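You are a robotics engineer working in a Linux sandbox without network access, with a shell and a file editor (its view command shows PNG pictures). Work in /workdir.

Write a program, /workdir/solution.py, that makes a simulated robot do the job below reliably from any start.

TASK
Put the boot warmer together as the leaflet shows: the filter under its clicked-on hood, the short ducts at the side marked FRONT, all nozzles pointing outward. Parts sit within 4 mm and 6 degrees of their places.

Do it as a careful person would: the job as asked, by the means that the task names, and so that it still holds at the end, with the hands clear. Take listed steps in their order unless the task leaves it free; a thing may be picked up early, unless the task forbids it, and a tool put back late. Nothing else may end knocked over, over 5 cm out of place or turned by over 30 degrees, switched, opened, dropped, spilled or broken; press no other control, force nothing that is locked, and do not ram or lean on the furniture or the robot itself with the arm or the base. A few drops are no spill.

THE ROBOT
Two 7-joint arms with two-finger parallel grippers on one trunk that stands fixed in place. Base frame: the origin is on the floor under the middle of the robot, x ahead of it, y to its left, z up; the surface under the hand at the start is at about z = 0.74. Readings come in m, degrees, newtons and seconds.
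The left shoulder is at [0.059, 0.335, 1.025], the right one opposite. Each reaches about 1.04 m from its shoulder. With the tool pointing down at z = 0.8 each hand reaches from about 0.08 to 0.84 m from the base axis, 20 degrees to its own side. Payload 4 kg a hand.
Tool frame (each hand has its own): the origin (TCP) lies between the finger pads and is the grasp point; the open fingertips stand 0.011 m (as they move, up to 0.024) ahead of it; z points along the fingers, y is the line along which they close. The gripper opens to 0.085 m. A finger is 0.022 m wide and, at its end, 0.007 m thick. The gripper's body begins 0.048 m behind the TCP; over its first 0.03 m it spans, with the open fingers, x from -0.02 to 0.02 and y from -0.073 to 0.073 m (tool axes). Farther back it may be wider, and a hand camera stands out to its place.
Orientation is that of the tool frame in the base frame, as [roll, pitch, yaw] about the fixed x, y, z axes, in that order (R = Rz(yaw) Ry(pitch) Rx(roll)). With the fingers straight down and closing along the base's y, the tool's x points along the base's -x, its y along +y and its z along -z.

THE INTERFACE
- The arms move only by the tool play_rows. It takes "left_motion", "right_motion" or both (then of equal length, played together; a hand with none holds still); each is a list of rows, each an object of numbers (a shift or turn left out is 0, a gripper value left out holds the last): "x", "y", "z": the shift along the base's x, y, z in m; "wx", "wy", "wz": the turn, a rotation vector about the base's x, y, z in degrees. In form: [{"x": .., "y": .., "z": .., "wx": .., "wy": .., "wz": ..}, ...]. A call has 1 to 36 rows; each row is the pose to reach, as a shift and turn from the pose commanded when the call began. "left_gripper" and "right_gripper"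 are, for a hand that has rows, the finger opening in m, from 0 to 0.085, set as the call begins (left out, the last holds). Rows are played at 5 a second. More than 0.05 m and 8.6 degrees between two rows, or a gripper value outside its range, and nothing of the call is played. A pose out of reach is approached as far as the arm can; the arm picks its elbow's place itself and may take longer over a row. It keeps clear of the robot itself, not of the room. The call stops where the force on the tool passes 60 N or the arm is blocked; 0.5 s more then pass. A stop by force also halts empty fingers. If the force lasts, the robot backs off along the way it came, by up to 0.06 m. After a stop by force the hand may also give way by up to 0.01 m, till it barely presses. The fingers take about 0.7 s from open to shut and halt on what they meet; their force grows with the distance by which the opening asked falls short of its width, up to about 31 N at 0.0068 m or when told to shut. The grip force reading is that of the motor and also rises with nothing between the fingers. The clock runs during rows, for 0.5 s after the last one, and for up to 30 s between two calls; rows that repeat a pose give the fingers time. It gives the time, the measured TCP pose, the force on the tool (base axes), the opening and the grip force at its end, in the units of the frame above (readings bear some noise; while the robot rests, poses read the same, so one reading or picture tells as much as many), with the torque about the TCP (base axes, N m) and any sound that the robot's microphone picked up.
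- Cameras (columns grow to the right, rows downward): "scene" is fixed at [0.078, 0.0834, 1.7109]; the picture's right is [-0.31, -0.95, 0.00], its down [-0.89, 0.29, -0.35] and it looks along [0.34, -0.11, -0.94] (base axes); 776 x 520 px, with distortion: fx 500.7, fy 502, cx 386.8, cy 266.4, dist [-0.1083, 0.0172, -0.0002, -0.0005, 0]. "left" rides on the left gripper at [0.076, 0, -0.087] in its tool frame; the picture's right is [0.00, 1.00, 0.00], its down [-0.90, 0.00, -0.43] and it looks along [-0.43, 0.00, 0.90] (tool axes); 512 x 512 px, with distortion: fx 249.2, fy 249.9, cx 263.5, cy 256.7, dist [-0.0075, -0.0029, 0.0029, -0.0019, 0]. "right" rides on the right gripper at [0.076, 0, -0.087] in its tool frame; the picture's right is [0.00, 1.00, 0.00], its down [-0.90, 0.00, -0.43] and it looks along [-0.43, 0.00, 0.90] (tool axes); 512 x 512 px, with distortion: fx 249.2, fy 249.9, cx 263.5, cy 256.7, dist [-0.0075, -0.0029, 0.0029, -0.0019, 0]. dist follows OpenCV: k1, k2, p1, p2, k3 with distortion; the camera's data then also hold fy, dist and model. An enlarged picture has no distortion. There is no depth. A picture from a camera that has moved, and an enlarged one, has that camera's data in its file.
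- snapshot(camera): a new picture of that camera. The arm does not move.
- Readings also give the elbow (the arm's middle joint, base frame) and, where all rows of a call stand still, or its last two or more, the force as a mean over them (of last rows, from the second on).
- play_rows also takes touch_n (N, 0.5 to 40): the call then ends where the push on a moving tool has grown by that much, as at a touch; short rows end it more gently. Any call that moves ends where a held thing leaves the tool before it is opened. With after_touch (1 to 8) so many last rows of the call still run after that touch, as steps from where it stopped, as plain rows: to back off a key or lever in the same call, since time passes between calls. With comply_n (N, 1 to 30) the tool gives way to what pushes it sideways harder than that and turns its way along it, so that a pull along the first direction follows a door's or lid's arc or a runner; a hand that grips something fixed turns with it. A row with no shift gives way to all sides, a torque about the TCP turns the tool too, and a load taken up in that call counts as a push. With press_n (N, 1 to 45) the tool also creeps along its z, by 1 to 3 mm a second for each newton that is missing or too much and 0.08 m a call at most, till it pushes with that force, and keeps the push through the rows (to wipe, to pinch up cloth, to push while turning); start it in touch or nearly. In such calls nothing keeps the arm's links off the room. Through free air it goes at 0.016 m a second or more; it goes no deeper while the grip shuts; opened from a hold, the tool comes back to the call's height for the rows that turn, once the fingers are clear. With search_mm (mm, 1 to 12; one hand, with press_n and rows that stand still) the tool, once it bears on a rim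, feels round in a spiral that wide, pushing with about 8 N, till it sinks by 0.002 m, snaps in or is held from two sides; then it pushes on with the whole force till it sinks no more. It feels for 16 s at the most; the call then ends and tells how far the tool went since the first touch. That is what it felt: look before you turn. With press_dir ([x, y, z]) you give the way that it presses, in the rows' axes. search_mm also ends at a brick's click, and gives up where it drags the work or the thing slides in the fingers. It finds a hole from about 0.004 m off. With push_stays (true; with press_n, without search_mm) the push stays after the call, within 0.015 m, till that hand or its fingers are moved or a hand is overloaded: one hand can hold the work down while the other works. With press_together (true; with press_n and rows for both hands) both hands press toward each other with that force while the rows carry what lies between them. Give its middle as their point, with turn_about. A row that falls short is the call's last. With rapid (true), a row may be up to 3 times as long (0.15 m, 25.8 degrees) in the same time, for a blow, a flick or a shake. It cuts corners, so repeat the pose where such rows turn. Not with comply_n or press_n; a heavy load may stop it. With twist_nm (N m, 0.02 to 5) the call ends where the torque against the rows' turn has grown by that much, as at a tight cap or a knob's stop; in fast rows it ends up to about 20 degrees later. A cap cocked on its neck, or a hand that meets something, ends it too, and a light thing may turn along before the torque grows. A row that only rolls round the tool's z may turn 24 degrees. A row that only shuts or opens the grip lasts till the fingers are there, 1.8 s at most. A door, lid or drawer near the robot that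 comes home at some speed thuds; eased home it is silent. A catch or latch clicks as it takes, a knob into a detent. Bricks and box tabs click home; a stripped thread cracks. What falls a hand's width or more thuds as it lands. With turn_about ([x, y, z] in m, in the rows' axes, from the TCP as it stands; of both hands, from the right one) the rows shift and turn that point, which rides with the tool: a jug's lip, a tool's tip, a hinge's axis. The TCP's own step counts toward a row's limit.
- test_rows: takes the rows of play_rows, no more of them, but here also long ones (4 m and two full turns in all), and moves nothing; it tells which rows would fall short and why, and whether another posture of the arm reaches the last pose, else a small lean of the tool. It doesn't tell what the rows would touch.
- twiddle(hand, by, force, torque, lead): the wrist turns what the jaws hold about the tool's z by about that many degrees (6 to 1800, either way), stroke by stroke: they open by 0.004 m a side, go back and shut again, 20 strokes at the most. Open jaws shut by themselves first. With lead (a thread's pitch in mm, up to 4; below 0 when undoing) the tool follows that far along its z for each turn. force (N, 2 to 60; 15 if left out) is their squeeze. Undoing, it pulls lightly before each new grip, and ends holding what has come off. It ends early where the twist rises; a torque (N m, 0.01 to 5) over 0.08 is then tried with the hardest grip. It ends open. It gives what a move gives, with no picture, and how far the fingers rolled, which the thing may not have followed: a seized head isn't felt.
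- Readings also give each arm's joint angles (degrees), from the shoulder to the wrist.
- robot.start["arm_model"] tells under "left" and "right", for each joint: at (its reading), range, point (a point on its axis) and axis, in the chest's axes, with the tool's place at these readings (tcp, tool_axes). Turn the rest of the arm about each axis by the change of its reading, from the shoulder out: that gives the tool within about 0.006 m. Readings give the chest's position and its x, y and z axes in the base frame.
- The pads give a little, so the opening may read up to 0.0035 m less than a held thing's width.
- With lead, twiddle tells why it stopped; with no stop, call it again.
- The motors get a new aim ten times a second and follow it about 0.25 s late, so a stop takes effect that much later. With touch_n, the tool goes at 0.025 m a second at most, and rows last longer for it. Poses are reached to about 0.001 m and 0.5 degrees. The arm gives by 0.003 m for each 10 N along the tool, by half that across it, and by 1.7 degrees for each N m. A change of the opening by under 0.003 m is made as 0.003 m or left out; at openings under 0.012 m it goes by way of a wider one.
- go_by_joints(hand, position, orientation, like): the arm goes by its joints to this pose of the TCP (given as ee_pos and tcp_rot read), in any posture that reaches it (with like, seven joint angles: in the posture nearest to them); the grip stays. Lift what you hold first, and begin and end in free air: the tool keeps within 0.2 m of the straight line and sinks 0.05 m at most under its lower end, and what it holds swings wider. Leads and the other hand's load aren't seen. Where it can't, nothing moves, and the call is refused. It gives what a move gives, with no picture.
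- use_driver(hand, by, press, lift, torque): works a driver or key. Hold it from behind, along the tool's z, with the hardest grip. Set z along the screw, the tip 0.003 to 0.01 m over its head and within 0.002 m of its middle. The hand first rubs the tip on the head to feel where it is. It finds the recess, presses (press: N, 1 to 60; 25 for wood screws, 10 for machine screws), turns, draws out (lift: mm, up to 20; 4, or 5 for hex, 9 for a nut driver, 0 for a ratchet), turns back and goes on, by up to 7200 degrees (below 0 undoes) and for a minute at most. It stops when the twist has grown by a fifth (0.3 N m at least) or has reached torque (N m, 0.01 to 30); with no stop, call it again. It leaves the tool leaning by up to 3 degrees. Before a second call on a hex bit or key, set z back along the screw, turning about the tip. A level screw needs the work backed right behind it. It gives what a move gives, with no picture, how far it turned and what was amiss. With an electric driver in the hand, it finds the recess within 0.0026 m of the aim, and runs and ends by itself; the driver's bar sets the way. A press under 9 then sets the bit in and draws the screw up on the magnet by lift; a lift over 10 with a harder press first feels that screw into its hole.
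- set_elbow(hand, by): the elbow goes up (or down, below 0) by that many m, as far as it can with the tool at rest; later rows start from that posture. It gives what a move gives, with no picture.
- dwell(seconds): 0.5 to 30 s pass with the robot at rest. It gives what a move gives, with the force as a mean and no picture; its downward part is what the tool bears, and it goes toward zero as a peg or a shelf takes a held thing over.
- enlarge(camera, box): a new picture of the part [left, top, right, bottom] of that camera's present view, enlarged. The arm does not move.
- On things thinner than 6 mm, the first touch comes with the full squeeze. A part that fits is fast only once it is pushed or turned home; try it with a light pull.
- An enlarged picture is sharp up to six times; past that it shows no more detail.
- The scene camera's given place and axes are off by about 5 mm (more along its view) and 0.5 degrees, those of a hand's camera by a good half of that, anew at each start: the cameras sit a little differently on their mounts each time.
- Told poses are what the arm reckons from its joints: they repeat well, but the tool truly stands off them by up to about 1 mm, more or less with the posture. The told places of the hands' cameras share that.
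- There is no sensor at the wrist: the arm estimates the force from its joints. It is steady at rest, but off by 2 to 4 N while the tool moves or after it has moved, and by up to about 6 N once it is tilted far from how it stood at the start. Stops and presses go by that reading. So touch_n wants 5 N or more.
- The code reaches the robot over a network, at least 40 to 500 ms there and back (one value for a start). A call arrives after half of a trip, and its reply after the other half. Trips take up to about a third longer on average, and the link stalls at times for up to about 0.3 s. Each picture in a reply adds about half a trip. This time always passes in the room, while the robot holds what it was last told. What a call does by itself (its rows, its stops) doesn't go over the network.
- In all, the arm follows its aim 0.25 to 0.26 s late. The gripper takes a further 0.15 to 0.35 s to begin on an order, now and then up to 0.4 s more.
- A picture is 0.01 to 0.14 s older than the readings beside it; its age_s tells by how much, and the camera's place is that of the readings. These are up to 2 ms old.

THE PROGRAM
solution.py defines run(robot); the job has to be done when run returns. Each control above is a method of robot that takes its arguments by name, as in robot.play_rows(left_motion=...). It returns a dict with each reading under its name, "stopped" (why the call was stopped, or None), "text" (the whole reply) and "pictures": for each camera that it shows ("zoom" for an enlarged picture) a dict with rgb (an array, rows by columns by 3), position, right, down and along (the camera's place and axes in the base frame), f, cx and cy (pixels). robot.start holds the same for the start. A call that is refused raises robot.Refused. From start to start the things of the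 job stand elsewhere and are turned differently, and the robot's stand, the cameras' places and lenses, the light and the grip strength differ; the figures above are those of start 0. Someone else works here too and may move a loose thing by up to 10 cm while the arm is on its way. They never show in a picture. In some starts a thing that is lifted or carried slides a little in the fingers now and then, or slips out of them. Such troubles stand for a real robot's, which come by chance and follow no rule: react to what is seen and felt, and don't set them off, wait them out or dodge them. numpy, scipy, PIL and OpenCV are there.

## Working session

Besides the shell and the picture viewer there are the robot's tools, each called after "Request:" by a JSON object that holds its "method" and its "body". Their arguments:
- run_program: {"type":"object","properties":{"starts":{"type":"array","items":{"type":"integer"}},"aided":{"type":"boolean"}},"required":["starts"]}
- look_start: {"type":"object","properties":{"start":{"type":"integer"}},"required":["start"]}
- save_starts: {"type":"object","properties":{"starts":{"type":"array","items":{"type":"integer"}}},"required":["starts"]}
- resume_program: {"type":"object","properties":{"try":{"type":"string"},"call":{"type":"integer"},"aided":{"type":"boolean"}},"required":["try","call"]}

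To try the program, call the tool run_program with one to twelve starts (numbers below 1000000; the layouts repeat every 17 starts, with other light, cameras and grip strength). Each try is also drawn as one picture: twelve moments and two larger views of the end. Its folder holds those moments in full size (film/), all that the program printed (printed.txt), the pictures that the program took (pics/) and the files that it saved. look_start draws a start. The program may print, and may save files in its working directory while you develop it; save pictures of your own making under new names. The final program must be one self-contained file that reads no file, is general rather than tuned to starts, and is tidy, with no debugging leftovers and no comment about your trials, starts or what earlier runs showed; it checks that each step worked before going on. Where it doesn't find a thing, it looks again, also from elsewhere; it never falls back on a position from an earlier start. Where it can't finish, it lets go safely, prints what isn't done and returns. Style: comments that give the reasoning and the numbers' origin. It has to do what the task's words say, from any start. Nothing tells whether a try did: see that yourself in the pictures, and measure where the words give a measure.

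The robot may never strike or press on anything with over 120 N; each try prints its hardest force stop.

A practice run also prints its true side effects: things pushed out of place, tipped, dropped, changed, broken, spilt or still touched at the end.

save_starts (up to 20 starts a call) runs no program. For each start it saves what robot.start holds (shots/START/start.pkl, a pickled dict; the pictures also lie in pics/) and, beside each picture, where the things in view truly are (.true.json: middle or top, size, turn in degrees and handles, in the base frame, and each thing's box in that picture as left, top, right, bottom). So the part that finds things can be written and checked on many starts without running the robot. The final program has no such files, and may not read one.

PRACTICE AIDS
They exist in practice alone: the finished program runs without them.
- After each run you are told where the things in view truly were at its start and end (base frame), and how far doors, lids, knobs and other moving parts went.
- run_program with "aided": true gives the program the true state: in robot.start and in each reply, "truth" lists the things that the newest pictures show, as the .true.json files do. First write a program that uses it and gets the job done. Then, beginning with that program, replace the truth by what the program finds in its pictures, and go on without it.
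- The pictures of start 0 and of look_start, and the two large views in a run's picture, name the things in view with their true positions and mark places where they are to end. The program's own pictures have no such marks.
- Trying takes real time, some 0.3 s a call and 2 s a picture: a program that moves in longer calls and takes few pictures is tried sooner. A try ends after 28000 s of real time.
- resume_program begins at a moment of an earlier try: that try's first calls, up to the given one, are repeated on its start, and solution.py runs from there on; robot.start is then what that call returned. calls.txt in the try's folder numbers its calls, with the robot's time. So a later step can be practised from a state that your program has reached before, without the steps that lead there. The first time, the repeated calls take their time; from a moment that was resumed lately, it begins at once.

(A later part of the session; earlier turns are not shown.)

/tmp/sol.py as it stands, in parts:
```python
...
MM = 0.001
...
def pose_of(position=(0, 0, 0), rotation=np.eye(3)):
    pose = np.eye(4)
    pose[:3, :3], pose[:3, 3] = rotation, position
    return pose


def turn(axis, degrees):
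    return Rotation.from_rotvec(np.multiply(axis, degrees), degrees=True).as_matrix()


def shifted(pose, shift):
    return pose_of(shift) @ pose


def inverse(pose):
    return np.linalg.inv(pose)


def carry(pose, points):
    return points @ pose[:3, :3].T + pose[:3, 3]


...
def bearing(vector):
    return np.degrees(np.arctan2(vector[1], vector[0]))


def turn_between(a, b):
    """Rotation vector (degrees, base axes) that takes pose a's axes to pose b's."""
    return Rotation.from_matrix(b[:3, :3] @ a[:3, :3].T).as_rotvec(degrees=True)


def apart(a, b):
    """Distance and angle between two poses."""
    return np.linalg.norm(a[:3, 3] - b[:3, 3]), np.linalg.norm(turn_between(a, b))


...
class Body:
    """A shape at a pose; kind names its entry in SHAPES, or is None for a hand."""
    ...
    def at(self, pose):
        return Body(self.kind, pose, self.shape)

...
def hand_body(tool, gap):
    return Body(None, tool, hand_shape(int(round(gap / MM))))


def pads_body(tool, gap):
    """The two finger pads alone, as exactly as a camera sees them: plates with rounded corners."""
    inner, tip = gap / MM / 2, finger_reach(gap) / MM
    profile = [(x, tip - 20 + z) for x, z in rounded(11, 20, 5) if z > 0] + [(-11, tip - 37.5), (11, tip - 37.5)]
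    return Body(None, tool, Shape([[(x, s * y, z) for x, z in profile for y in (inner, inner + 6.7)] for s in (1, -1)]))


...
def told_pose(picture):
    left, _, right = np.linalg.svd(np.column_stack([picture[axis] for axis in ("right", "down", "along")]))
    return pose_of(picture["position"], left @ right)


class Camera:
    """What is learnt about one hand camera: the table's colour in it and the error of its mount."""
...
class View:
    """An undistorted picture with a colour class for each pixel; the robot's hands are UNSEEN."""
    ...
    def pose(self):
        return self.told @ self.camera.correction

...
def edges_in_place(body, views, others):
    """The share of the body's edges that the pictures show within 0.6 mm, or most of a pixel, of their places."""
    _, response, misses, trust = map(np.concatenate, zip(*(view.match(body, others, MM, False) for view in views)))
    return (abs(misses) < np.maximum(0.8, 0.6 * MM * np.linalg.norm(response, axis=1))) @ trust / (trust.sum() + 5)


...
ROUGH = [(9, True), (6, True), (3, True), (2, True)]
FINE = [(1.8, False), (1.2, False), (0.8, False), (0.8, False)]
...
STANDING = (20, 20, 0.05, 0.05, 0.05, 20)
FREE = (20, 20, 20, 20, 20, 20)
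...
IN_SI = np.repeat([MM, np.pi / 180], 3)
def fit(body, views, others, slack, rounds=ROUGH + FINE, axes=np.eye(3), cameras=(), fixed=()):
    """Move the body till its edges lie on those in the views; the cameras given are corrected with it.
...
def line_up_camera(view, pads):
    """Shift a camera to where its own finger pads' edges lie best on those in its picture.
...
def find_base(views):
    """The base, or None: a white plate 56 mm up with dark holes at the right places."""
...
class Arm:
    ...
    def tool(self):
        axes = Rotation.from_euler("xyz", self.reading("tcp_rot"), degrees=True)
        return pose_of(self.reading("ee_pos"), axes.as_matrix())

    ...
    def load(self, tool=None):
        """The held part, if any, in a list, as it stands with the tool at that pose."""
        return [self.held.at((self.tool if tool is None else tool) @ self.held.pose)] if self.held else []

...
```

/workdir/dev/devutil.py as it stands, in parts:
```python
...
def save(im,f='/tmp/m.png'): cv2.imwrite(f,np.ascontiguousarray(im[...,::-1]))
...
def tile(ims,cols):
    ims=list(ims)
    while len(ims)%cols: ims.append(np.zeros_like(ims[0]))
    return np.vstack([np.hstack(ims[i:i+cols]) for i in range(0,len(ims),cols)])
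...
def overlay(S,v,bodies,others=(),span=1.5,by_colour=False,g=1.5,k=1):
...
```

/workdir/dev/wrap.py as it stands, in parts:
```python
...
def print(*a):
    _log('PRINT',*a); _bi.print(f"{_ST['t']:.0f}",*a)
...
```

```bash
cd /workdir/dev && cat t55.py t58.py devutil.py; ls ../runs/037_start314159/pics | head -50 | tr '\n' ' '; cat ../runs/037_start314159/pics/$(ls ../runs/037_start314159/pics | grep json | sed -n 9p); sed -n 1,50p ../runs/037_start314159/calls.txt | tr '\n' ';'
```

```text
# label views of an unaided run from its pics
from devutil import *
import json
S=load(); d='/workdir/runs/'+sys.argv[1]
F=sorted(glob.glob(d+'/pics/*_zoom.png'),key=lambda f:int(os.path.basename(f).split('_')[0]))
def pic(f):
    p=json.load(open(f[:-3]+'json')); p['rgb']=cv2.imread(f)[...,::-1].copy(); return p
cams=[S.Camera(pic(F[0])),S.Camera(pic(F[1]))]
mount=S.pose_of([.076,0,-.087],np.column_stack([[0,1,0],[-.9026,0,-.4305],[-.4305,0,.9026]]))
def view(i):
    p=pic(F[i]); c=cams[int(abs(p['f']-pic(F[1])['f'])+abs(p['cx']-pic(F[1])['cx'])<abs(p['f']-pic(F[0])['f'])+abs(p['cx']-pic(F[0])['cx']))]
    return S.View(p,c,[S.hand_body(S.told_pose(p)@S.inverse(mount),.085)])
if __name__=='__main__':
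    print([c.table for c in cams])
    V=[view(int(i)) for i in sys.argv[2:]]
    save(tile([v.rgb.astype(np.uint8) for v in V]+[PAL[v.labels] for v in V],len(V)))
    print([(i,os.path.basename(f)[:3],np.round(pic(f)['position'],2).tolist()) for i,f in enumerate(F[:60]) if pic(f)['f']<270])
# margins of the calibration check, the base search and the FRONT test in recorded tries
from devutil import *
S=load()
from sol import *
def contrasts(base,views):
    strip = np.array(box(np.linspace(-20, 20, 15), (-3, 0, 3), (0,))); out=[]
    for way in ALIKE["base"]:
        ratios = []
        for view in views:
            spots = [view.project(carry(base.pose @ way, (LABEL + shift * Y + strip) * MM))[0] for shift in (0, 13)]
            pixels = np.array(spots, np.float32)
            labels = cv2.remap(view.labels, pixels, None, cv2.INTER_NEAREST, borderValue=UNSEEN)
            light = np.median(cv2.remap(view.rgb[..., 1], pixels, None, cv2.INTER_LINEAR), axis=1)
            if (labels != UNSEEN).all() and (labels[1] == WHITE).mean() > 0.8: ratios.append(light[0] / light[1])
        out+=[len(ratios),np.median(ratios)]
    return out
def one(name):
    R=Run(S,name); k=min(k for k,i in R.info.items() if i['bodies']); i=R.info[k]; base=Body(*i['bodies'][0])
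    if k!=21: return name,None
    err={R.info[j]['side']:R.info[j]['error'] for j in (19,20)}
    V=[R.view(j) for j in range(7,19)]
    for v in V: v.camera.error=err[v.side]
    rounds = [(7, False), (4, False), (2, False)] + FINE; r=[]
    for v in V[1::2]:
        a,res=fit(base,[v],[],STANDING,rounds); r.append((res,apart(a.pose,base.pose)[0]*1e3))
    return name,[*np.max(r,0),*contrasts(base,V[::2])]
from multiprocessing import Pool
np.set_printoptions(suppress=True,precision=2)
N=[os.path.basename(d) for g in sys.argv[1:] for d in sorted(glob.glob('/workdir/runs/'+g))]
R=Pool(2).map(one,N); print([n for n,r in R if r is None]); A=np.array([r for n,r in R if r]); print(len(A),'min',A.min(0),'median',np.median(A,0),'max',A.max(0)); print(np.sort(A[:,0])[-6:],np.sort(A[:,1])[-6:])
import pickle,glob,numpy as np,cv2,sys,importlib,types,os
from scipy.spatial.transform import Rotation
def source():
    return '\n\n'.join(open(f).read().rstrip('\n')+'\n' for f in sorted(glob.glob('/workdir/dev/src/*.py')))
def load():
    open('/tmp/sol.py','w').write(source()); sys.path.insert(0,'/tmp')
    import sol; return sol
KIND={'boot warmer base':'base','long air duct':'long duct','short air duct':'short duct','orange nozzle':'nozzle','charcoal filter':'filter','filter hood':'hood'}
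def truth_bodies(S,truth):
    out=[]
    for t in truth:
        if t['name'] in KIND:
            k=KIND[t['name']]; R=S.turn(S.Z,t['yaw']); c=np.array(t['centre'])
            b=S.Body(k,S.pose_of(c-R@(S.SHAPES[k].centre if k!='base' else [0,0,.028]),R)); b.tilt=t['tilt']; b.true_centre=c; out.append(b)
    return out
def survey_data(n):
    d=pickle.load(open(glob.glob(f'/workdir/runs/00[89]_start{n}/survey.pkl')[0],'rb'))
    T={}
    for e in d:
        for t in e['truth'] or []: T[(t['name'],tuple(t['centre']))]=t
    return d,list(T.values())
STARTS=[102,103,105,106,107,108,109,110,111,113,116,117]
def save(im,f='/tmp/m.png'): cv2.imwrite(f,np.ascontiguousarray(im[...,::-1]))
def bright(im,g=1.5): return (255*(im/255.)**(1/g)).astype(np.uint8)
def tile(ims,cols):
    ims=list(ims)
    while len(ims)%cols: ims.append(np.zeros_like(ims[0]))
    return np.vstack([np.hstack(ims[i:i+cols]) for i in range(0,len(ims),cols)])
def tool_of(S,r,h): return S.pose_of(r[h+'_ee_pos'],Rotation.from_euler('xyz',r[h+'_tcp_rot'],degrees=True).as_matrix())
def views_of(S,n):
    d,T=survey_data(n); cams={}
    for h in('left','right'):
        cams[h]=S.Camera(pickle.load(open(f'/workdir/shots/{n%17}/start.pkl','rb'))['pictures'][h] if 0 else [e for e in d if e['cam']==h][0]['pic'])
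    V={'survey':[],'cal':[]}
    for e in d:
        if e['cam']!='scene':
            h=e['cam']; v=S.View(e['pic'],cams[h],[S.hand_body(tool_of(S,e['r'],h),e['r'][h+'_finger_gap'])]); v.hand=h; V[e['tag']].append(v)
    return V['survey'],V['cal'],cams,truth_bodies(S,T)
PAL=np.array([(120,100,60),(0,110,0),(255,255,255),(90,90,255),(0,255,255),(255,128,0),(0,0,0)],np.uint8)
def overlay(S,v,bodies,others=(),span=1.5,by_colour=False,g=1.5,k=1):
    im=bright(v.rgb,g)
    if k>1: im=cv2.resize(im,None,fx=k,fy=k,interpolation=cv2.INTER_CUBIC)
    for b in bodies:
        p,r,m,_=v.match(b,[o for o in list(bodies)+list(others) if o is not b],span*1e-3,by_colour)
        if not len(p): continue
        uv,_=v.project(p); n=S.unit(r@v.pose[:3,:2])
        for a,c in zip(uv,uv+n*m[:,None]):
            a=(a+.5)*k-.5; c=(c+.5)*k-.5
            ok=np.isfinite(c).all()
            if ok: cv2.line(im,tuple((a*16).astype(int).tolist()),tuple((c*16).astype(int).tolist()),(255,255,0),1,cv2.LINE_AA,4)
            cv2.circle(im,tuple((a*16).astype(int).tolist()),14,(0,255,0) if ok else (255,0,255),-1,cv2.LINE_AA,4)
    return im
class Run:
    """A recorded try: view(k) rebuilds the k-th enlarged picture."""
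    def __init__(s,S,name):
        s.S=S; s.dir=f'/workdir/runs/{name}'; d=pickle.load(open(s.dir+'/rec.pkl','rb')); s.rec=d['rec']; s.info=d['views']; s.start=d['start']
        s.files=sorted(glob.glob(s.dir+'/pics/*_zoom.png'),key=lambda f:int(os.path.basename(f).split('_')[0])); s.pics=[r for r in s.rec if r[0]=='enlarge' and r[2]]
    def view(s,k):
        S=s.S; i=s.info[k]; p=dict(s.pics[k-1][2]['pictures']['zoom']); p['rgb']=cv2.imread(s.files[k-1])[...,::-1].copy()
        c=S.Camera.__new__(S.Camera); c.table=i['table']; c.error=i['error'].copy()
        v=S.View(p,c,[S.hand_body(*h) for h in i.get('hands',[(i['tool'],i['gap'])])]); v.tool=i['tool']; v.side=i['side']; v.gap=i['gap']
        v.truth=s.pics[k-1][2].get('truth') or []; v.bodies=[S.Body(*b) for b in i['bodies'] or []]
        v.held=i['held'] and S.Body(i['held'][0],i['tool']@i['held'][1])
        return v
000_left.json 000_left.png 000_right.json 000_right.png 000_scene.json 000_scene.png 001_zoom.json 001_zoom.png 002_zoom.json 002_zoom.png 003_zoom.json 003_zoom.png 004_zoom.json 004_zoom.png 006_zoom.json 006_zoom.png 009_zoom.json 009_zoom.png 017_zoom.json 017_zoom.png 018_zoom.json 018_zoom.png 022_zoom.json 022_zoom.png 023_zoom.json 023_zoom.png 027_zoom.json 027_zoom.png 028_zoom.json 028_zoom.png 036_zoom.json 036_zoom.png 037_zoom.json 037_zoom.png 041_zoom.json 041_zoom.png 042_zoom.json 042_zoom.png 046_zoom.json 046_zoom.png 047_zoom.json 047_zoom.png 048_zoom.json 048_zoom.png 049_zoom.json 049_zoom.png 052_zoom.json 052_zoom.png 054_zoom.json 054_zoom.png {"position": [0.3003, -0.015, 1.1801], "right": [0.0003, 1.0, -0.0], "down": [0.9021, -0.0002, 0.4316], "along": [0.4316, -0.0001, -0.9021], "f": 837.9, "cx": 263.7, "cy": 20.5, "age_s": 0.042}1 0.2 s enlarge;2 0.5 s enlarge;3 0.9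 s enlarge;4 1.4 s enlarge;5 4.0 s play_rows;6 4.3 s enlarge;7 6.2 s play_rows;8 6.5 s enlarge;9 13.3 s go_by_joints;10 14.7 s play_rows;11 17.6 s go_by_joints;12 19.0 s play_rows;13 20.7 s play_rows;14 21.0 s enlarge;15 21.4 s enlarge;16 29.2 s go_by_joints;17 30.6 s play_rows;18 30.8 s enlarge;19 31.2 s enlarge;20 36.0 s go_by_joints;21 37.4 s play_rows;22 37.6 s enlarge;23 38.0 s enlarge;24 46.1 s go_by_joints;25 47.5 s play_rows;26 53.2 s go_by_joints;27 54.5 s play_rows;28 56.3 s play_rows;29 56.6 s enlarge;30 57.0 s enlarge;31 65.5 s go_by_joints;32 66.8 s play_rows;33 67.0 s enlarge;34 67.4 s enlarge;35 71.8 s go_by_joints;36 73.1 s play_rows;37 73.4 s enlarge;38 73.8 s enlarge;39 75.2 s enlarge;40 75.6 s enlarge;41 78.2 s play_rows;42 78.4 s enlarge;43 80.5 s play_rows;44 80.8 s enlarge;45 92.3 s go_by_joints;46 93.7 s play_rows;47 95.6 s play_rows;48 95.9 s enlarge;49 96.3 s enlarge;50 104.6 s go_by_joints;
```

```bash
cd /workdir/dev && cat src/b_vision.py
```

```text
# ---------------------------------------------------------------- pictures

OTHER, TABLE, WHITE, GREY, TEAL, ORANGE, UNSEEN = range(7)
COLOUR = {"base": WHITE, "filter": TEAL, "nozzle": ORANGE, "long duct": GREY, "short duct": GREY, "hood": GREY}
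# How much the things' edges are rounded, as seen in close pictures.
EDGE_RADIUS = 1.2 * MM


def hue_and_light(rgb):
    """log(red / green), log(blue / green) and the log of the brightness."""
    log = np.log(cv2.GaussianBlur(rgb.astype(np.float32), (0, 0), 1.0) + 4)
    return np.dstack([log[..., 0] - log[..., 1], log[..., 2] - log[..., 1], log.mean(2)])


def told_pose(picture):
    left, _, right = np.linalg.svd(np.column_stack([picture[axis] for axis in ("right", "down", "along")]))
    return pose_of(picture["position"], left @ right)


class Camera:
    """What is learnt about one hand camera: the table's colour in it and the error of its mount."""

    def __init__(self, picture):
        # The green table is the least red large area in the half that the fingers leave free.
        pixels = hue_and_light(picture["rgb"][:256]).reshape(-1, 3)
        pixels = pixels[pixels[:, 2] > np.percentile(pixels[:, 2], 90) - 1.2]
        self.table = np.median(pixels[pixels[:, 0] < np.percentile(pixels[:, 0], 8) + 0.03], axis=0)
        self.error = np.zeros(6)

    @property
    def correction(self):
        return pose_of(self.error[:3], Rotation.from_rotvec(self.error[3:]).as_matrix())


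class View:
    """An undistorted picture with a colour class for each pixel; the robot's hands are UNSEEN."""

    def __init__(self, picture, camera, hands):
        self.camera, self.told = camera, told_pose(picture)
        self.focal, self.middle = picture["f"], np.array([picture["cx"], picture["cy"]])
        self.rgb = picture["rgb"].astype(np.float32)
        self.grain = np.median(abs(self.rgb - cv2.GaussianBlur(self.rgb, (0, 0), 1.5)))
        red, blue, light = (hue_and_light(self.rgb) - camera.table).transpose(2, 0, 1)
        # Taken relative to the table's, these don't depend on the light or the colour cast. The limits lie
        # midway between the materials' measured values; shade makes the table less blue, and glare more.
        self.labels = np.select([red > 0.4, (red < -0.11) & (light > -1.8),
                                 (blue > 0.16 + 0.15 * light) & ((red < 0.075) | (light < -0.9)),
                                 red < 0.062, blue > red - 0.09],
                                [ORANGE, TEAL, GREY, TABLE, WHITE], OTHER).astype(np.uint8)
        for hand in hands:
            self.labels[self.silhouette(hand, 1.5 * MM)] = UNSEEN

    @property
    def pose(self):
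        return self.told @ self.camera.correction

    def project(self, points):
        local = carry(inverse(self.pose), points)
        depth = local[..., 2:]
        return self.middle + self.focal * local[..., :2] / np.maximum(depth, MM), depth[..., 0]

    def silhouette(self, body, margin):
        """The pixels that the body covers when grown by margin."""
        mask, nearest = np.zeros(self.rgb.shape[:2], np.uint8), 20 * MM
        for solid in body.shape.solids:
            points = carry(body.pose, solid + margin * np.sign(solid - solid.mean(0)))
            depth = self.project(points)[1] - nearest
            if depth.max() > 0:
                # What reaches behind the camera is cut off just beyond its housing.
                front, back = np.nonzero((depth[:, None] > 0) & (depth <= 0))
                share = (depth[front] / (depth[front] - depth[back]))[:, None]
                points = np.vstack([points[depth > 0], points[front] + share * (points[back] - points[front])])
                cv2.fillConvexPoly(mask, cv2.convexHull(self.project(points)[0].round().astype(np.int32)), 1)
        return mask > 0

    def onto_plane(self, image, grid, height, outside=0):
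        """An image of this view as it falls on the grid's cells at that height."""
        lens = np.array([[self.focal, 0, self.middle[0]], [0, self.focal, self.middle[1]], [0, 0, 1]])
        cells = np.array([[0, grid.step, grid.origin[0]], [grid.step, 0, grid.origin[1]], [0, 0, height], [0, 0, 1]])
        return cv2.warpPerspective(image, lens @ inverse(self.pose)[:3] @ cells, grid.size[::-1],
                                   flags=cv2.WARP_INVERSE_MAP | cv2.INTER_NEAREST, borderValue=outside)

    def first_entry(self, bodies, points, grow):
        """Where the rays to the points first enter any of the bodies (1 at the points)."""
        origin, first = self.pose[:3, 3], np.full(len(points), np.inf)
        rays = unit(points - origin)
        for body in bodies:
            near = np.linalg.norm(np.cross(rays, body.centre - origin), axis=1) < body.shape.radius + 2 * grow
            if near.any():
                first[near] = np.minimum(first[near], body.entry(origin, points[near], grow))
        return first

    def tally(self, body, others):
        """Labels seen on the body and just around it, where no other body is in the way."""
        pixels, depth = self.project(body.corners)
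        size = np.array(self.labels.shape[::-1])
        margin = 6 * MM * self.focal / max(depth.min(), MM)
        low, high = np.maximum(pixels.min(0) - margin, 0), np.minimum(pixels.max(0) + margin, size - 1)
        if depth.min() < 20 * MM or (high <= low).any():
            return np.zeros((2, UNSEEN))
        stride = np.sqrt(np.prod(high - low) / 1200)
        pixels = np.stack(np.meshgrid(*(np.arange(a, b, stride) for a, b in zip(low, high))), -1).reshape(-1, 2)
        labels = self.labels[tuple(pixels.round().astype(int).T[::-1])]
        points = carry(self.pose, np.c_[(pixels - self.middle) / self.focal, np.ones(len(pixels))])
        core, skin, halo = (body.entry(self.pose[:3, 3], points, grow * MM) for grow in (-1, 1.5, 5))
        blocked = self.first_entry(others, points, MM)
        on, around = core < blocked, np.isinf(skin) & np.isfinite(halo) & np.isinf(blocked)
        area = (stride * depth.mean() / self.focal / MM) ** 2
        return np.array([np.bincount(labels[where], minlength=UNSEEN + 1)[:UNSEEN] * area for where in (on, around)])

    def match(self, body, others, span, by_colour):
        """Find the body's edges within span of where they should be.

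        By colour, only the outline is sought, as the end of the body's colour class: rough,
        but hard to mislead. Else all edges are, as the steepest change in the picture.
        Returns the edge points, how their pixels answer to a shift (px/m), the misses (px, else nan) and weights.
        """
        shape, axes, origin = body.shape, body.pose[:3, :3], self.pose[:3, 3]
        points, dark = carry(body.pose, shape.points), shape.dark_side @ axes.T
        first, second = (normals @ axes.T for normals in shape.normals)
        sight = unit(origin - points)
        facing = np.array([(sight * first).sum(1), (sight * second).sum(1)])
        outline = facing.prod(0) < 0
        crease = (facing.min(0) > 0.15) & (((first * second).sum(1) < 0.5) | dark.any(1))
        across = unit(np.cross(shape.tangents @ axes.T, sight))
        across *= np.where((across * np.where(dark.any(1)[:, None], dark, first + second)).sum(1) < 0, -1, 1)[:, None]
        # The real edges are rounded, so an outline lies a little inside the model's sharp corner.
        inset = EDGE_RADIUS * outline * ((across * (first + second)).sum(1) / (1 + (first * second).sum(1)) - 1)
        pixels, depth = self.project(points - inset[:, None] * across)
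        framed = (depth > 20 * MM) & ((pixels > 3) & (pixels < np.array(self.labels.shape[::-1]) - 4)).all(1)
        keep = np.flatnonzero(framed & (outline if by_colour else outline | crease))
        if by_colour:
            keep = keep[np.isinf(body.entry(origin, points[keep] + 0.6 * MM * across[keep]))]
        else:
            keep = keep[body.entry(origin, points[keep], -0.2 * MM) > 1]
        keep = keep[self.first_entry(others, points[keep], 0.5 * MM) > 1 - MM / depth[keep]]
        if not len(keep):
            return np.zeros((0, 3)), np.zeros((0, 3)), np.zeros(0), np.zeros(0)
        points, pixels, depth, across = points[keep], pixels[keep], depth[keep], across[keep]
        # "across" is normal to the plane through the camera and the edge, so also to the edge's image.
        planar = across @ self.pose[:3, :2]
        normals = unit(planar)
        response = across * (self.focal / depth / np.linalg.norm(planar, axis=1))[:, None]
        reach = max(span * self.focal / np.median(depth), 2)
        step = max(reach / 12, 0.5)
        offsets = np.arange(-np.ceil(reach / step) - 4, np.ceil(reach / step) + 5) * step
        line = (pixels[:, None] + offsets[:, None] * normals[:, None]).astype(np.float32)
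        labels = cv2.remap(self.labels, line, None, cv2.INTER_NEAREST, borderValue=UNSEEN)
        if by_colour:
            evidence = (labels == COLOUR[body.kind]).astype(float)
            strength = -ndimage.gaussian_filter1d(evidence, 2, axis=1, order=1) / 0.15
        else:
            sideways = (1.5 * normals[:, None, ::-1] * [1, -1]).astype(np.float32)
            rgb = sum(cv2.remap(self.rgb, line + k * sideways, None, cv2.INTER_LINEAR) for k in (-1, 0, 1)) / 3
            slope = ndimage.gaussian_filter1d(rgb, 1.5, axis=1, order=1)
            strength = np.where(dark[keep].any(1)[:, None], -slope.sum(2) / 1.7, np.linalg.norm(slope, axis=2))
            # An edge counts from a slope of 1 % of the brightness a sample, if that is more than the grain gives.
            strength /= np.maximum(0.01 * (rgb.mean((1, 2))[:, None] + 30), 1.3 * self.grain)
        strength[ndimage.maximum_filter1d(labels == UNSEEN, 7, axis=1)] = np.nan
        best = 4 + np.argmax(np.nan_to_num(strength * np.exp(-0.5 * (offsets / reach) ** 2))[:, 4:-4], axis=1)
        before, peak, after = (strength[np.arange(len(best)), best + k] for k in (-1, 0, 1))
        found = (peak > 1) & (peak >= before) & (peak > after)
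        misses = offsets[best] + 0.5 * step * (before - after) / np.where(found, before - 2 * peak + after, 1)
        judged = ~np.isnan(strength[:, len(offsets) // 2])
        # A rounded edge between two faces of one colour shows only as a band of shading or a highlight.
        trust = np.where(outline | dark.any(1), 1, 0.2)[keep]
        return points[judged], response[judged], np.where(found, misses, np.nan)[judged], trust[judged]


def edges_in_place(body, views, others):
    """The share of the body's edges that the pictures show within 0.6 mm, or most of a pixel, of their places."""
    _, response, misses, trust = map(np.concatenate, zip(*(view.match(body, others, MM, False) for view in views)))
    return (abs(misses) < np.maximum(0.8, 0.6 * MM * np.linalg.norm(response, axis=1))) @ trust / (trust.sum() + 5)


def agreement(body, views, others):
    """How well the pictures bear a body out (up to 1), and the area of it that they show (mm2).

    Half is for its colour filling the outline and ending there, half for its edges being in place.
    """
    on, around = sum(view.tally(body, others) for view in views)
    colour = COLOUR[body.kind]
    # Dark panels, slits and holes belong to any part, as long as its own colour shows too.
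    own = on[colour] + (min(on[GREY], 2 * on[colour]) if colour != GREY else 0)
    # A narrow strip of surroundings says little, so 500 mm2 of neutral ground are counted in.
    filling = own / (on.sum() + 1) - around[colour] / (around.sum() + 500)
    return (filling + edges_in_place(body, views, others)) / 2, on.sum()


# Search spans in mm: first for the outline by colour, then for all edges.
ROUGH = [(9, True), (6, True), (3, True), (2, True)]
FINE = [(1.8, False), (1.2, False), (0.8, False), (0.8, False)]
# How far a fit may go from its first guess: x, y, z (mm) and turns about them (degrees).
STANDING = (20, 20, 0.05, 0.05, 0.05, 20)
FREE = (20, 20, 20, 20, 20, 20)
# The data sheet gives the hand cameras' places as off by about 3 mm (more along the view) and 0.3 degrees.
MOUNT_SLACK = (2.5, 2.5, 5, 0.3, 0.3, 0.3)
IN_SI = np.repeat([MM, np.pi / 180], 3)


def fit(body, views, others, slack, rounds=ROUGH + FINE, axes=np.eye(3), cameras=(), fixed=()):
    """Move the body till its edges lie on those in the views; the cameras given are corrected with it.

    fixed are pairs of a view and a body of known pose, already lined up with it, that bear on the cameras alone.
    Returns the moved body and the median distance (mm) from its edges to those found.
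    """
    spread = np.concatenate([slack * IN_SI] + [MOUNT_SLACK * IN_SI] * len(cameras))
    state = np.concatenate([np.zeros(6)] + [camera.error for camera in cameras])
    start, centre, residue = body.pose, body.centre, np.inf
    for span, by_colour in rounds:
        matches = []
        for view, target in [(view, body) for view in views] + list(fixed):
            reach = span if target is body else min(span, 1.5)
            points, response, miss, trust = view.match(target, others, reach * MM, by_colour)
            row = np.zeros((len(miss), len(state)))
            row[:, :6] = np.c_[response @ axes, np.cross(points - body.centre, response) @ axes] * (target is body)
            if view.camera in cameras:
                first, eye = 6 + 6 * cameras.index(view.camera), view.pose
                row[:, first:first + 6] = -np.c_[response @ eye[:3, :3],
                                                 np.cross(points - eye[:3, 3], response) @ eye[:3, :3]]
            scale = np.linalg.norm(response, axis=1) * MM
            matches.append([column[~np.isnan(miss)] for column in (row, miss, scale, trust)])
        rows, misses, scales, trust = map(np.concatenate, zip(*matches))
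        if len(misses) < 12:
            return body, np.inf
        # Neighbouring samples share their errors, so each counts as good to 1.5 px only.
        change, weights = np.zeros(len(state)), trust / 1.5 ** 2
        for _ in range(5):
            change = np.linalg.solve(rows.T * weights @ rows + np.diag(spread ** -2),
                                     rows.T * weights @ misses - state / spread ** 2)
            left = misses - rows @ change
            weights = trust / 1.5 ** 2 / (1 + (left / np.maximum(0.4 * span * scales, 4 if by_colour else 1)) ** 2) ** 2
        state, residue = state + change, np.median(abs(left) / scales)
        spin = Rotation.from_rotvec(axes @ state[3:6]).as_matrix()
        body = body.at(pose_of(centre + axes @ state[:3] - spin @ centre, spin) @ start)
        for camera, error in zip(cameras, state[6:].reshape(-1, 6)):
            camera.error = error
    return body, residue


def line_up_camera(view, pads):
    """Shift a camera to where its own finger pads' edges lie best on those in its picture.

    The pads have many parallel edges a few millimetres apart, which trap a fit, so every shift is tried.
    """
    points, response = view.match(pads, [], MM, False)[:2]
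    axes = view.pose[:3, :3]
    slopes = np.stack(np.gradient(cv2.GaussianBlur(np.log(view.rgb + 30), (0, 0), 1.5), axis=(1, 0)), -1)
    shifts = np.mgrid[-8:8.1:0.5, -8:8.1:0.5, -4:5].reshape(3, -1).T * MM
    pixels = view.project(points - (shifts @ axes.T)[:, None])[0].round().astype(int).clip(0, len(slopes) - 1)
    steepness = np.einsum("spck,pk->spc", slopes[pixels[..., 1], pixels[..., 0]], unit(response @ axes[:, :2]))
    # The root keeps one strong edge from outweighing many faint ones.
    scores = np.sqrt(np.linalg.norm(steepness, axis=-1)).mean(1)
    view.camera.error = view.camera.error + [*shifts[scores.argmax()], 0, 0, 0]
```

```bash
cd /workdir/dev && cat > t61.py <<'E'
# replay both calibrations of an unaided try from its pictures
from devutil import *
import json
S=load(); d='/workdir/runs/'+sys.argv[1]
from sol import *
F=sorted(glob.glob(d+'/pics/*_zoom.png'),key=lambda f:int(os.path.basename(f).split('_')[0]))
def pic(i):
    p=json.load(open(F[i][:-3]+'json')); p['rgb']=cv2.imread(F[i])[...,::-1].copy(); return p
cams=[Camera(pic(0)),Camera(pic(1))]
mount=pose_of([.076,0,-.087],np.column_stack([[0,1,0],[-.9026,0,-.4305],[-.4305,0,.9026]]))
def view(i,c,gap=.085,hands=True):
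    p=pic(i); tool=told_pose(p)@inverse(mount); v=View(p,cams[c],[hand_body(tool,gap)] if hands else []); v.tool=tool; return v
ims=[]
for o in map(int,sys.argv[2:]):
    for c in cams: c.error=np.zeros(6)
    first=[view(o,0),view(o+1,1)]; base=find_base(first); print('first guess',base and (np.round(base.centre*1e3,1),round(bearing(base.pose[:3,0]),1)))
    pads=[(v,pads_body(v.tool,.03)) for v in (view(o+2,0,hands=False),view(o+3,1,hands=False))]
    which=lambda i:int(abs(pic(i)['f']-pic(1)['f'])+abs(pic(i)['cx']-pic(1)['cx'])<abs(pic(i)['f']-pic(0)['f'])+abs(pic(i)['cx']-pic(0)['cx']))
    a=0 if pic(o+4)['position'][1]>pic(o+10)['position'][1] else 1
    E=[view(o+5+2*k,a if k<3 else 1-a) for k in range(6)]
    rounds=[(7,False),(4,False),(2,False)]+FINE
    ims+=[overlay(S,v,[base]) for v in first] if not ims else []
    base=fit(base,E,[],STANDING,rounds,cameras=cameras if 0 else cams)[0]; print(' 1',np.round(base.centre*1e3,1),round(bearing(base.pose[:3,0]),1),[np.round(c.error/IN_SI,2) for c in cams])
    for v,b in pads: line_up_camera(v,b)
    base=fit(base,E,[],STANDING,rounds,cameras=cams,fixed=pads)[0]; print(' 2',np.round(base.centre*1e3,1),round(bearing(base.pose[:3,0]),1),[np.round(c.error/IN_SI,2) for c in cams])
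    for v in E:
        al,res=fit(base,[v],[],STANDING,rounds); print('   res',round(res,2),'off',round(apart(al.pose,base.pose)[0]*1e3,2),'edges',round(edges_in_place(base,[v],[]),2),round(edges_in_place(al,[v],[]),2))
    if len(ims)<8: ims+=[overlay(S,v,[base]) for v in E]
save(cv2.resize(tile(ims,4),None,fx=.75,fy=.75,interpolation=cv2.INTER_AREA))
E
PYTHONPATH=.:$PYTHONPATH python3 t61.py 037_start314159 2 18
```

```text
first guess (array([553.3, 120.6, 770. ]), np.float64(94.4))
 1 [557.5 121.5 770. ] 95.1 [array([ 5.88,  5.25, -3.72,  0.1 , -0.09, -0.34]), array([ 4.88,  3.4 ,  2.85, -0.05,  0.2 , -0.22])]
 2 [557.2 121.6 770. ] 95.2 [array([ 0.19,  2.97,  0.21, -0.12,  0.6 ,  0.11]), array([ 3.68,  3.43,  3.12, -0.05,  0.36, -0.24])]
   res 0.2 off 0.34 edges 0.68 0.77
   res 0.05 off 0.09 edges 0.84 0.78
   res 0.09 off 0.23 edges 0.76 0.78
   res 0.23 off 4.95 edges 0.12 0.38
   res 0.09 off 1.13 edges 0.27 0.63
   res 0.08 off 0.8 edges 0.31 0.69
first guess (array([552.9, 128.3, 770. ]), np.float64(94.4))
 1 [557.2 123.5 770. ] 94.9 [array([ 1.99,  3.39, -0.34,  0.04,  0.32, -0.38]), array([ 3.99,  1.5 ,  2.06, -0.36, -0.06, -0.07])]
 2 [557.4 121.6 770. ] 95.1 [array([-0.18,  3.25, -1.42, -0.11,  0.7 , -0.12]), array([ 3.68,  3.93,  3.35,  0.01,  0.36, -0.22])]
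   res 0.12 off 3.49 edges 0.25 0.6
   res 0.18 off 1.07 edges 0.2 0.47
   res 0.08 off 0.46 edges 0.43 0.55
   res 0.17 off 0.31 edges 0.7 0.82
   res 0.06 off 0.07 edges 0.84 0.82
   res 0.07 off 0.23 edges 0.7 0.81
```

View /tmp/m.png

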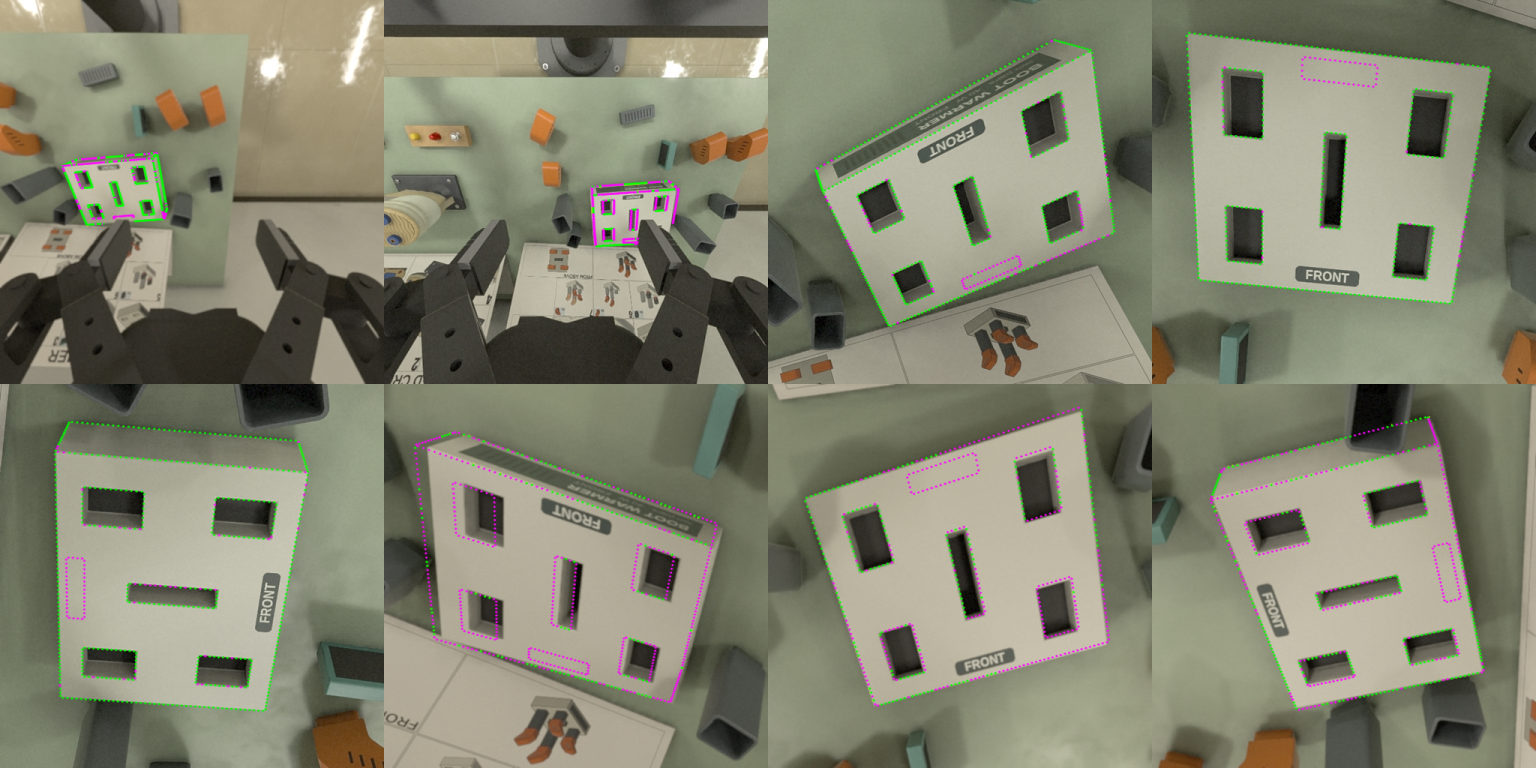

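```bash
cd /workdir/dev && sed '/^ims=\[\]/,$d' t61.py > t62.py && cat >> t62.py <<'E'
np.set_printoptions(suppress=True,precision=2,linewidth=150)
o=2
pads=[(v,pads_body(v.tool,.03)) for v in (view(o+2,0,hands=False),view(o+3,1,hands=False))]
E=[view(o+5+2*k,0 if k<3 else 1) for k in range(6)]
base=Body('base',pose_of([.5572,.1216,.74],turn(Z,-84.9)))
rounds=[(7,False),(4,False),(2,False)]+FINE
for name,rr in (('plain',rounds),('colour',ROUGH+rounds),('twice',[(12,False),(7,False),(7,False)]+rounds)):
    for c in cams: c.error=np.zeros(6)
    b=fit(base,E,[],STANDING,rr,cameras=cams)[0]
    print(name,np.round(b.centre*1e3,1),[c.error/IN_SI for c in cams],np.array([edges_in_place(b,[v],[]) for v in E]))
    e0=[c.error.copy() for c in cams]
    ims=[overlay(S,v,[p]) for v,p in pads]
    for v,p in pads: line_up_camera(v,p)
    print('   lined',[c.error/IN_SI for c in cams])
    ims+=[overlay(S,v,[p]) for v,p in pads]
    b=fit(b,E,[],STANDING,rounds,cameras=cams,fixed=pads)[0]
    print('   final',np.round(b.centre*1e3,1),[c.error/IN_SI for c in cams],np.array([edges_in_place(b,[v],[]) for v in E]),np.array([edges_in_place(p,[v],[]) for v,p in pads]))
    if name=='colour': save(tile(ims,2))
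E
PYTHONPATH=.:$PYTHONPATH python3 t62.py 037_start314159
```

```text
plain [557.6 121.4 770. ] [array([ 5.04,  3.26,  2.81, -0.06,  0.17, -0.19]), array([ 6.86,  3.18, -3.67, -0.1 , -0.18, -0.46])] [0.83 0.87 0.79 0.26 0.41 0.31]
   lined [array([ 1.04,  2.76, -0.19, -0.06,  0.17, -0.19]), array([ 4.86,  4.18,  0.33, -0.1 , -0.18, -0.46])]
   final [557.3 122.7 770. ] [array([-0.16,  2.65,  1.42, -0.21,  0.76, -0.11]), array([ 4.32,  7.27, -1.6 ,  0.44,  0.06, -0.33])] [0.41 0.82 0.5  0.21 0.33 0.48] [0.74 0.55]
colour [557.5 121.5 770. ] [array([ 4.84,  3.31,  2.83, -0.06,  0.2 , -0.22]), array([ 6.18,  2.49, -4.06, -0.22, -0.09, -0.42])] [0.84 0.87 0.8  0.22 0.38 0.33]
   lined [array([ 0.84,  2.81, -0.17, -0.06,  0.2 , -0.22]), array([ 4.68,  4.49, -0.06, -0.22, -0.09, -0.42])]
   final [557.3 122.6 770. ] [array([-0.16,  2.59,  1.57, -0.21,  0.77, -0.11]), array([ 4.3 ,  7.36, -1.87,  0.44,  0.06, -0.32])] [0.44 0.84 0.53 0.21 0.33 0.46] [0.73 0.57]
twice [557.5 121.5 770. ] [array([ 4.94,  3.3 ,  2.81, -0.06,  0.18, -0.2 ]), array([ 6.03,  2.4 , -3.97, -0.22, -0.07, -0.41])] [0.83 0.87 0.8  0.23 0.37 0.29]
   lined [array([ 0.94,  2.8 , -0.19, -0.06,  0.18, -0.2 ]), array([ 4.53,  4.4 ,  0.03, -0.22, -0.07, -0.41])]
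   final [557.3 122.6 770. ] [array([-0.15,  2.63,  1.58, -0.21,  0.77, -0.11]), array([ 4.32,  7.42, -1.86,  0.45,  0.06, -0.31])] [0.45 0.83 0.55 0.21 0.33 0.43] [0.68 0.56]
```

```bash
cd /workdir/dev && sed '/^ims=\[\]/,$d' t61.py > t62.py && cat >> t62.py <<'E'
np.set_printoptions(suppress=True,precision=2,linewidth=150)
base=Body('base',pose_of([.5572,.1216,.74],turn(Z,-84.9)))
rounds=[(7,False),(4,False),(2,False)]+FINE
for o,first in ((2,1),(18,0)):
    E=[view(o+5+2*k,first if k<3 else 1-first) for k in range(6)]
    for k,v in enumerate(E):
        for c in cams: c.error=np.zeros(6)
        b=fit(base,[v],[],FREE,ROUGH+rounds)[0]
        print(cams.index(v.camera),'tool',v.tool[:3,3]*1e3,'seen-true',(b.centre-base.centre)*1e3,turn_between(base.pose,b.pose),'in cam',(b.centre-base.centre)@v.told[:3,:3]*1e3,turn_between(base.pose,b.pose)@v.told[:3,:3],round(edges_in_place(b,[v],[]),2),pic(o+5+2*k)['age_s'])
E
PYTHONPATH=.:$PYTHONPATH python3 t62.py 037_start314159
```

```text
1 tool [ 403.74  -19.63 1109.13] seen-true [-5.56 -3.92  0.18] [-0.17 -0.13 -0.34] in cam [-5.9  -2.58 -2.21] [-0.19 -0.28  0.21] 0.85 0.038
1 tool [ 483.2    90.89 1108.64] seen-true [ 3.81  5.62 -1.79] [ 0.85 -0.58 -0.39] in cam [-4.87 -5.05 -0.41] [ 0.72 -0.84  0.04] 0.44 0.019
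1 tool [ 573.86  -69.06 1109.09] seen-true [ 7.67 -3.98  0.71] [ 0.13 -0.2  -0.31] in cam [-6.88 -4.17 -3.25] [-0.09 -0.35  0.15] 0.83 0.03
0 tool [ 402.63  260.39 1108.96] seen-true [-1.21 -1.68 -2.39] [ 0.27 -0.47 -0.78] in cam [-1.02 -2.88  0.78] [-0.54 -0.44  0.65] 0.75 0.022
0 tool [ 484.35  150.28 1108.97] seen-true [ 3.49  4.02 -1.76] [ 1.01 -0.54 -0.75] in cam [-4.57 -3.22  0.42] [ 0.35 -1.31  0.21] 0.55 0.028
0 tool [ 573.94  311.34 1109.24] seen-true [ -1.88  -9.48 -22.  ] [-3.26 -0.05 -1.05] in cam [-0.24 -2.78 23.86] [-3.2   0.    1.21] 0.36 0.024
0 tool [ 402.27  268.66 1108.88] seen-true [-1.91 -2.9  -2.04] [-0.12 -0.36 -0.79] in cam [-1.81 -3.59 -0.16] [-0.27 -0.68  0.47] 0.77 0.049
0 tool [ 484.19  158.46 1108.62] seen-true [ 3.32  4.05 -1.83] [ 0.97 -0.4  -0.78] in cam [-4.58 -3.1   0.53] [ 0.22 -1.26  0.26] 0.59 0.049
0 tool [ 573.68  319.19 1108.83] seen-true [ -1.99 -16.15 -16.35] [ 6.13  0.27 -0.49] in cam [ 0.72  5.71 22.34] [ 5.99 -1.39 -0.22] 0.25 0.024
1 tool [ 404.34  -11.96 1109.64] seen-true [-5.71 -3.8   0.35] [-0.15 -0.16 -0.36] in cam [-5.87 -2.61 -2.45] [-0.2  -0.27  0.24] 0.87 0.045
1 tool [ 481.34   97.76 1109.41] seen-true [4.27 6.1  1.33] [-0.01 -0.16 -0.3 ] in cam [-5.3  -4.16 -3.45] [ 0.15 -0.09  0.29] 0.88 0.05
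1 tool [ 573.31  -61.5  1109.5 ] seen-true [ 7.76 -3.93  0.59] [ 0.13 -0.23 -0.33] in cam [-6.99 -4.18 -3.11] [-0.08 -0.38  0.16] 0.87 0.034
```

```bash
cd /workdir/dev && sed '/^ims=\[\]/,$d' t61.py > t62.py && cat >> t62.py <<'E'
np.set_printoptions(suppress=True,precision=2,linewidth=150)
base=Body('base',pose_of([.5572,.1216,.74],turn(Z,-84.9)))
rounds=[(4,False),(2,False)]+FINE
ims=[]
for o,first in ((2,1),):
    E=[view(o+5+2*k,first if k<3 else 1-first) for k in range(6)]
    for k,v in enumerate(E):
        for c in cams: c.error=np.zeros(6)
        B=[fit(base.at(shifted(base.pose,[x*MM,y*MM,0])),[v],[],(10,10,5,.5,.5,2),rounds)[0] for x in (-8,-4,0,4,8) for y in (-8,-4,0,4,8)]
        b=max(B,key=lambda b:edges_in_place(b,[v],[]))
        print(cams.index(v.camera),'seen-true',(b.centre-base.centre)*1e3,turn_between(base.pose,b.pose),'in cam',(b.centre-base.centre)@v.told[:3,:3]*1e3,turn_between(base.pose,b.pose)@v.told[:3,:3],round(edges_in_place(b,[v],[]),2),'where',carry(inverse(v.told),base.centre)*1e3)
        if k>2: ims+=[overlay(S,v,[base],span=7),overlay(S,v,[b])]
    # joint fit of the left camera from several first guesses
    for e in itertools.product((0,3),(0,3),(0,),(0,),(0,),(0,-.8)):
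        cams[0].error=np.array(e)*IN_SI
        b=fit(base,E[3:],[],STANDING,rounds,cameras=cams[:1])[0]
        print(e,b.centre*1e3,cams[0].error/IN_SI,np.array([edges_in_place(b,[v],[]) for v in E[3:]]))
save(tile(ims[::2]+ims[1::2],3))
E
PYTHONPATH=.:$PYTHONPATH python3 t62.py 037_start314159
```

```text
1 seen-true [-5.56 -3.91  0.14] [-0.14 -0.17 -0.35] in cam [-5.89 -2.6  -2.18] [-0.21 -0.26  0.24] 0.88 where [ 193.13 -112.59  428.33]
1 seen-true [4.02 6.15 1.33] [ 0.   -0.12 -0.32] in cam [-5.34 -3.98 -3.35] [ 0.12 -0.12  0.3 ] 0.89 where [ -17.46 -183.95  384.23]
1 seen-true [ 7.67 -3.98  0.72] [ 0.13 -0.19 -0.3 ] in cam [-6.87 -4.16 -3.25] [-0.09 -0.33  0.15] 0.85 where [-15.26  23.62 500.25]
0 seen-true [-1.21 -1.67 -2.39] [ 0.24 -0.44 -0.79] in cam [-1.01 -2.88  0.78] [-0.5  -0.45  0.65] 0.76 where [-190.74 -111.91  429.36]
0 seen-true [ 3.49  4.42 -1.14] [ 0.39 -0.25 -0.72] in cam [-4.97 -2.89 -0.11] [ 0.18 -0.7   0.47] 0.78 where [  15.59 -183.94  384.23]
0 seen-true [-4.19  5.14 -1.88] [ 0.18  0.07 -0.75] in cam [-5.01 -4.69 -0.57] [ 0.16 -0.46  0.6 ] 0.77 where [ 15.91  23.48 499.9 ]
(0, 0, 0, 0, 0, 0) [559.28 124.99 770.  ] [ 0.33  1.82 -0.67 -0.    0.66 -1.07] [0.63 0.75 0.65]
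(0, 0, 0, 0, 0, -0.8) [555.61 121.09 770.  ] [ 0.55  3.13 -1.7   0.31  0.16 -0.26] [0.67 0.04 0.35]
(0, 3, 0, 0, 0, 0) [559.26 125.01 770.  ] [ 0.21  1.93 -0.65  0.01  0.67 -1.07] [0.62 0.74 0.63]
(0, 3, 0, 0, 0, -0.8) [559.25 125.   770.  ] [ 0.24  1.97 -0.64  0.01  0.66 -1.06] [0.65 0.73 0.63]
(3, 0, 0, 0, 0, 0) [559.29 125.03 770.  ] [ 0.26  1.93 -0.63  0.01  0.67 -1.08] [0.63 0.72 0.63]
(3, 0, 0, 0, 0, -0.8) [559.29 125.01 770.  ] [ 0.33  1.81 -0.64 -0.    0.66 -1.08] [0.61 0.76 0.65]
(3, 3, 0, 0, 0, 0) [559.27 125.02 770.  ] [ 0.19  1.9  -0.6   0.01  0.67 -1.07] [0.6  0.74 0.64]
(3, 3, 0, 0, 0, -0.8) [559.24 124.99 770.  ] [ 0.23  2.02 -0.67  0.02  0.67 -1.06] [0.65 0.74 0.64]
```

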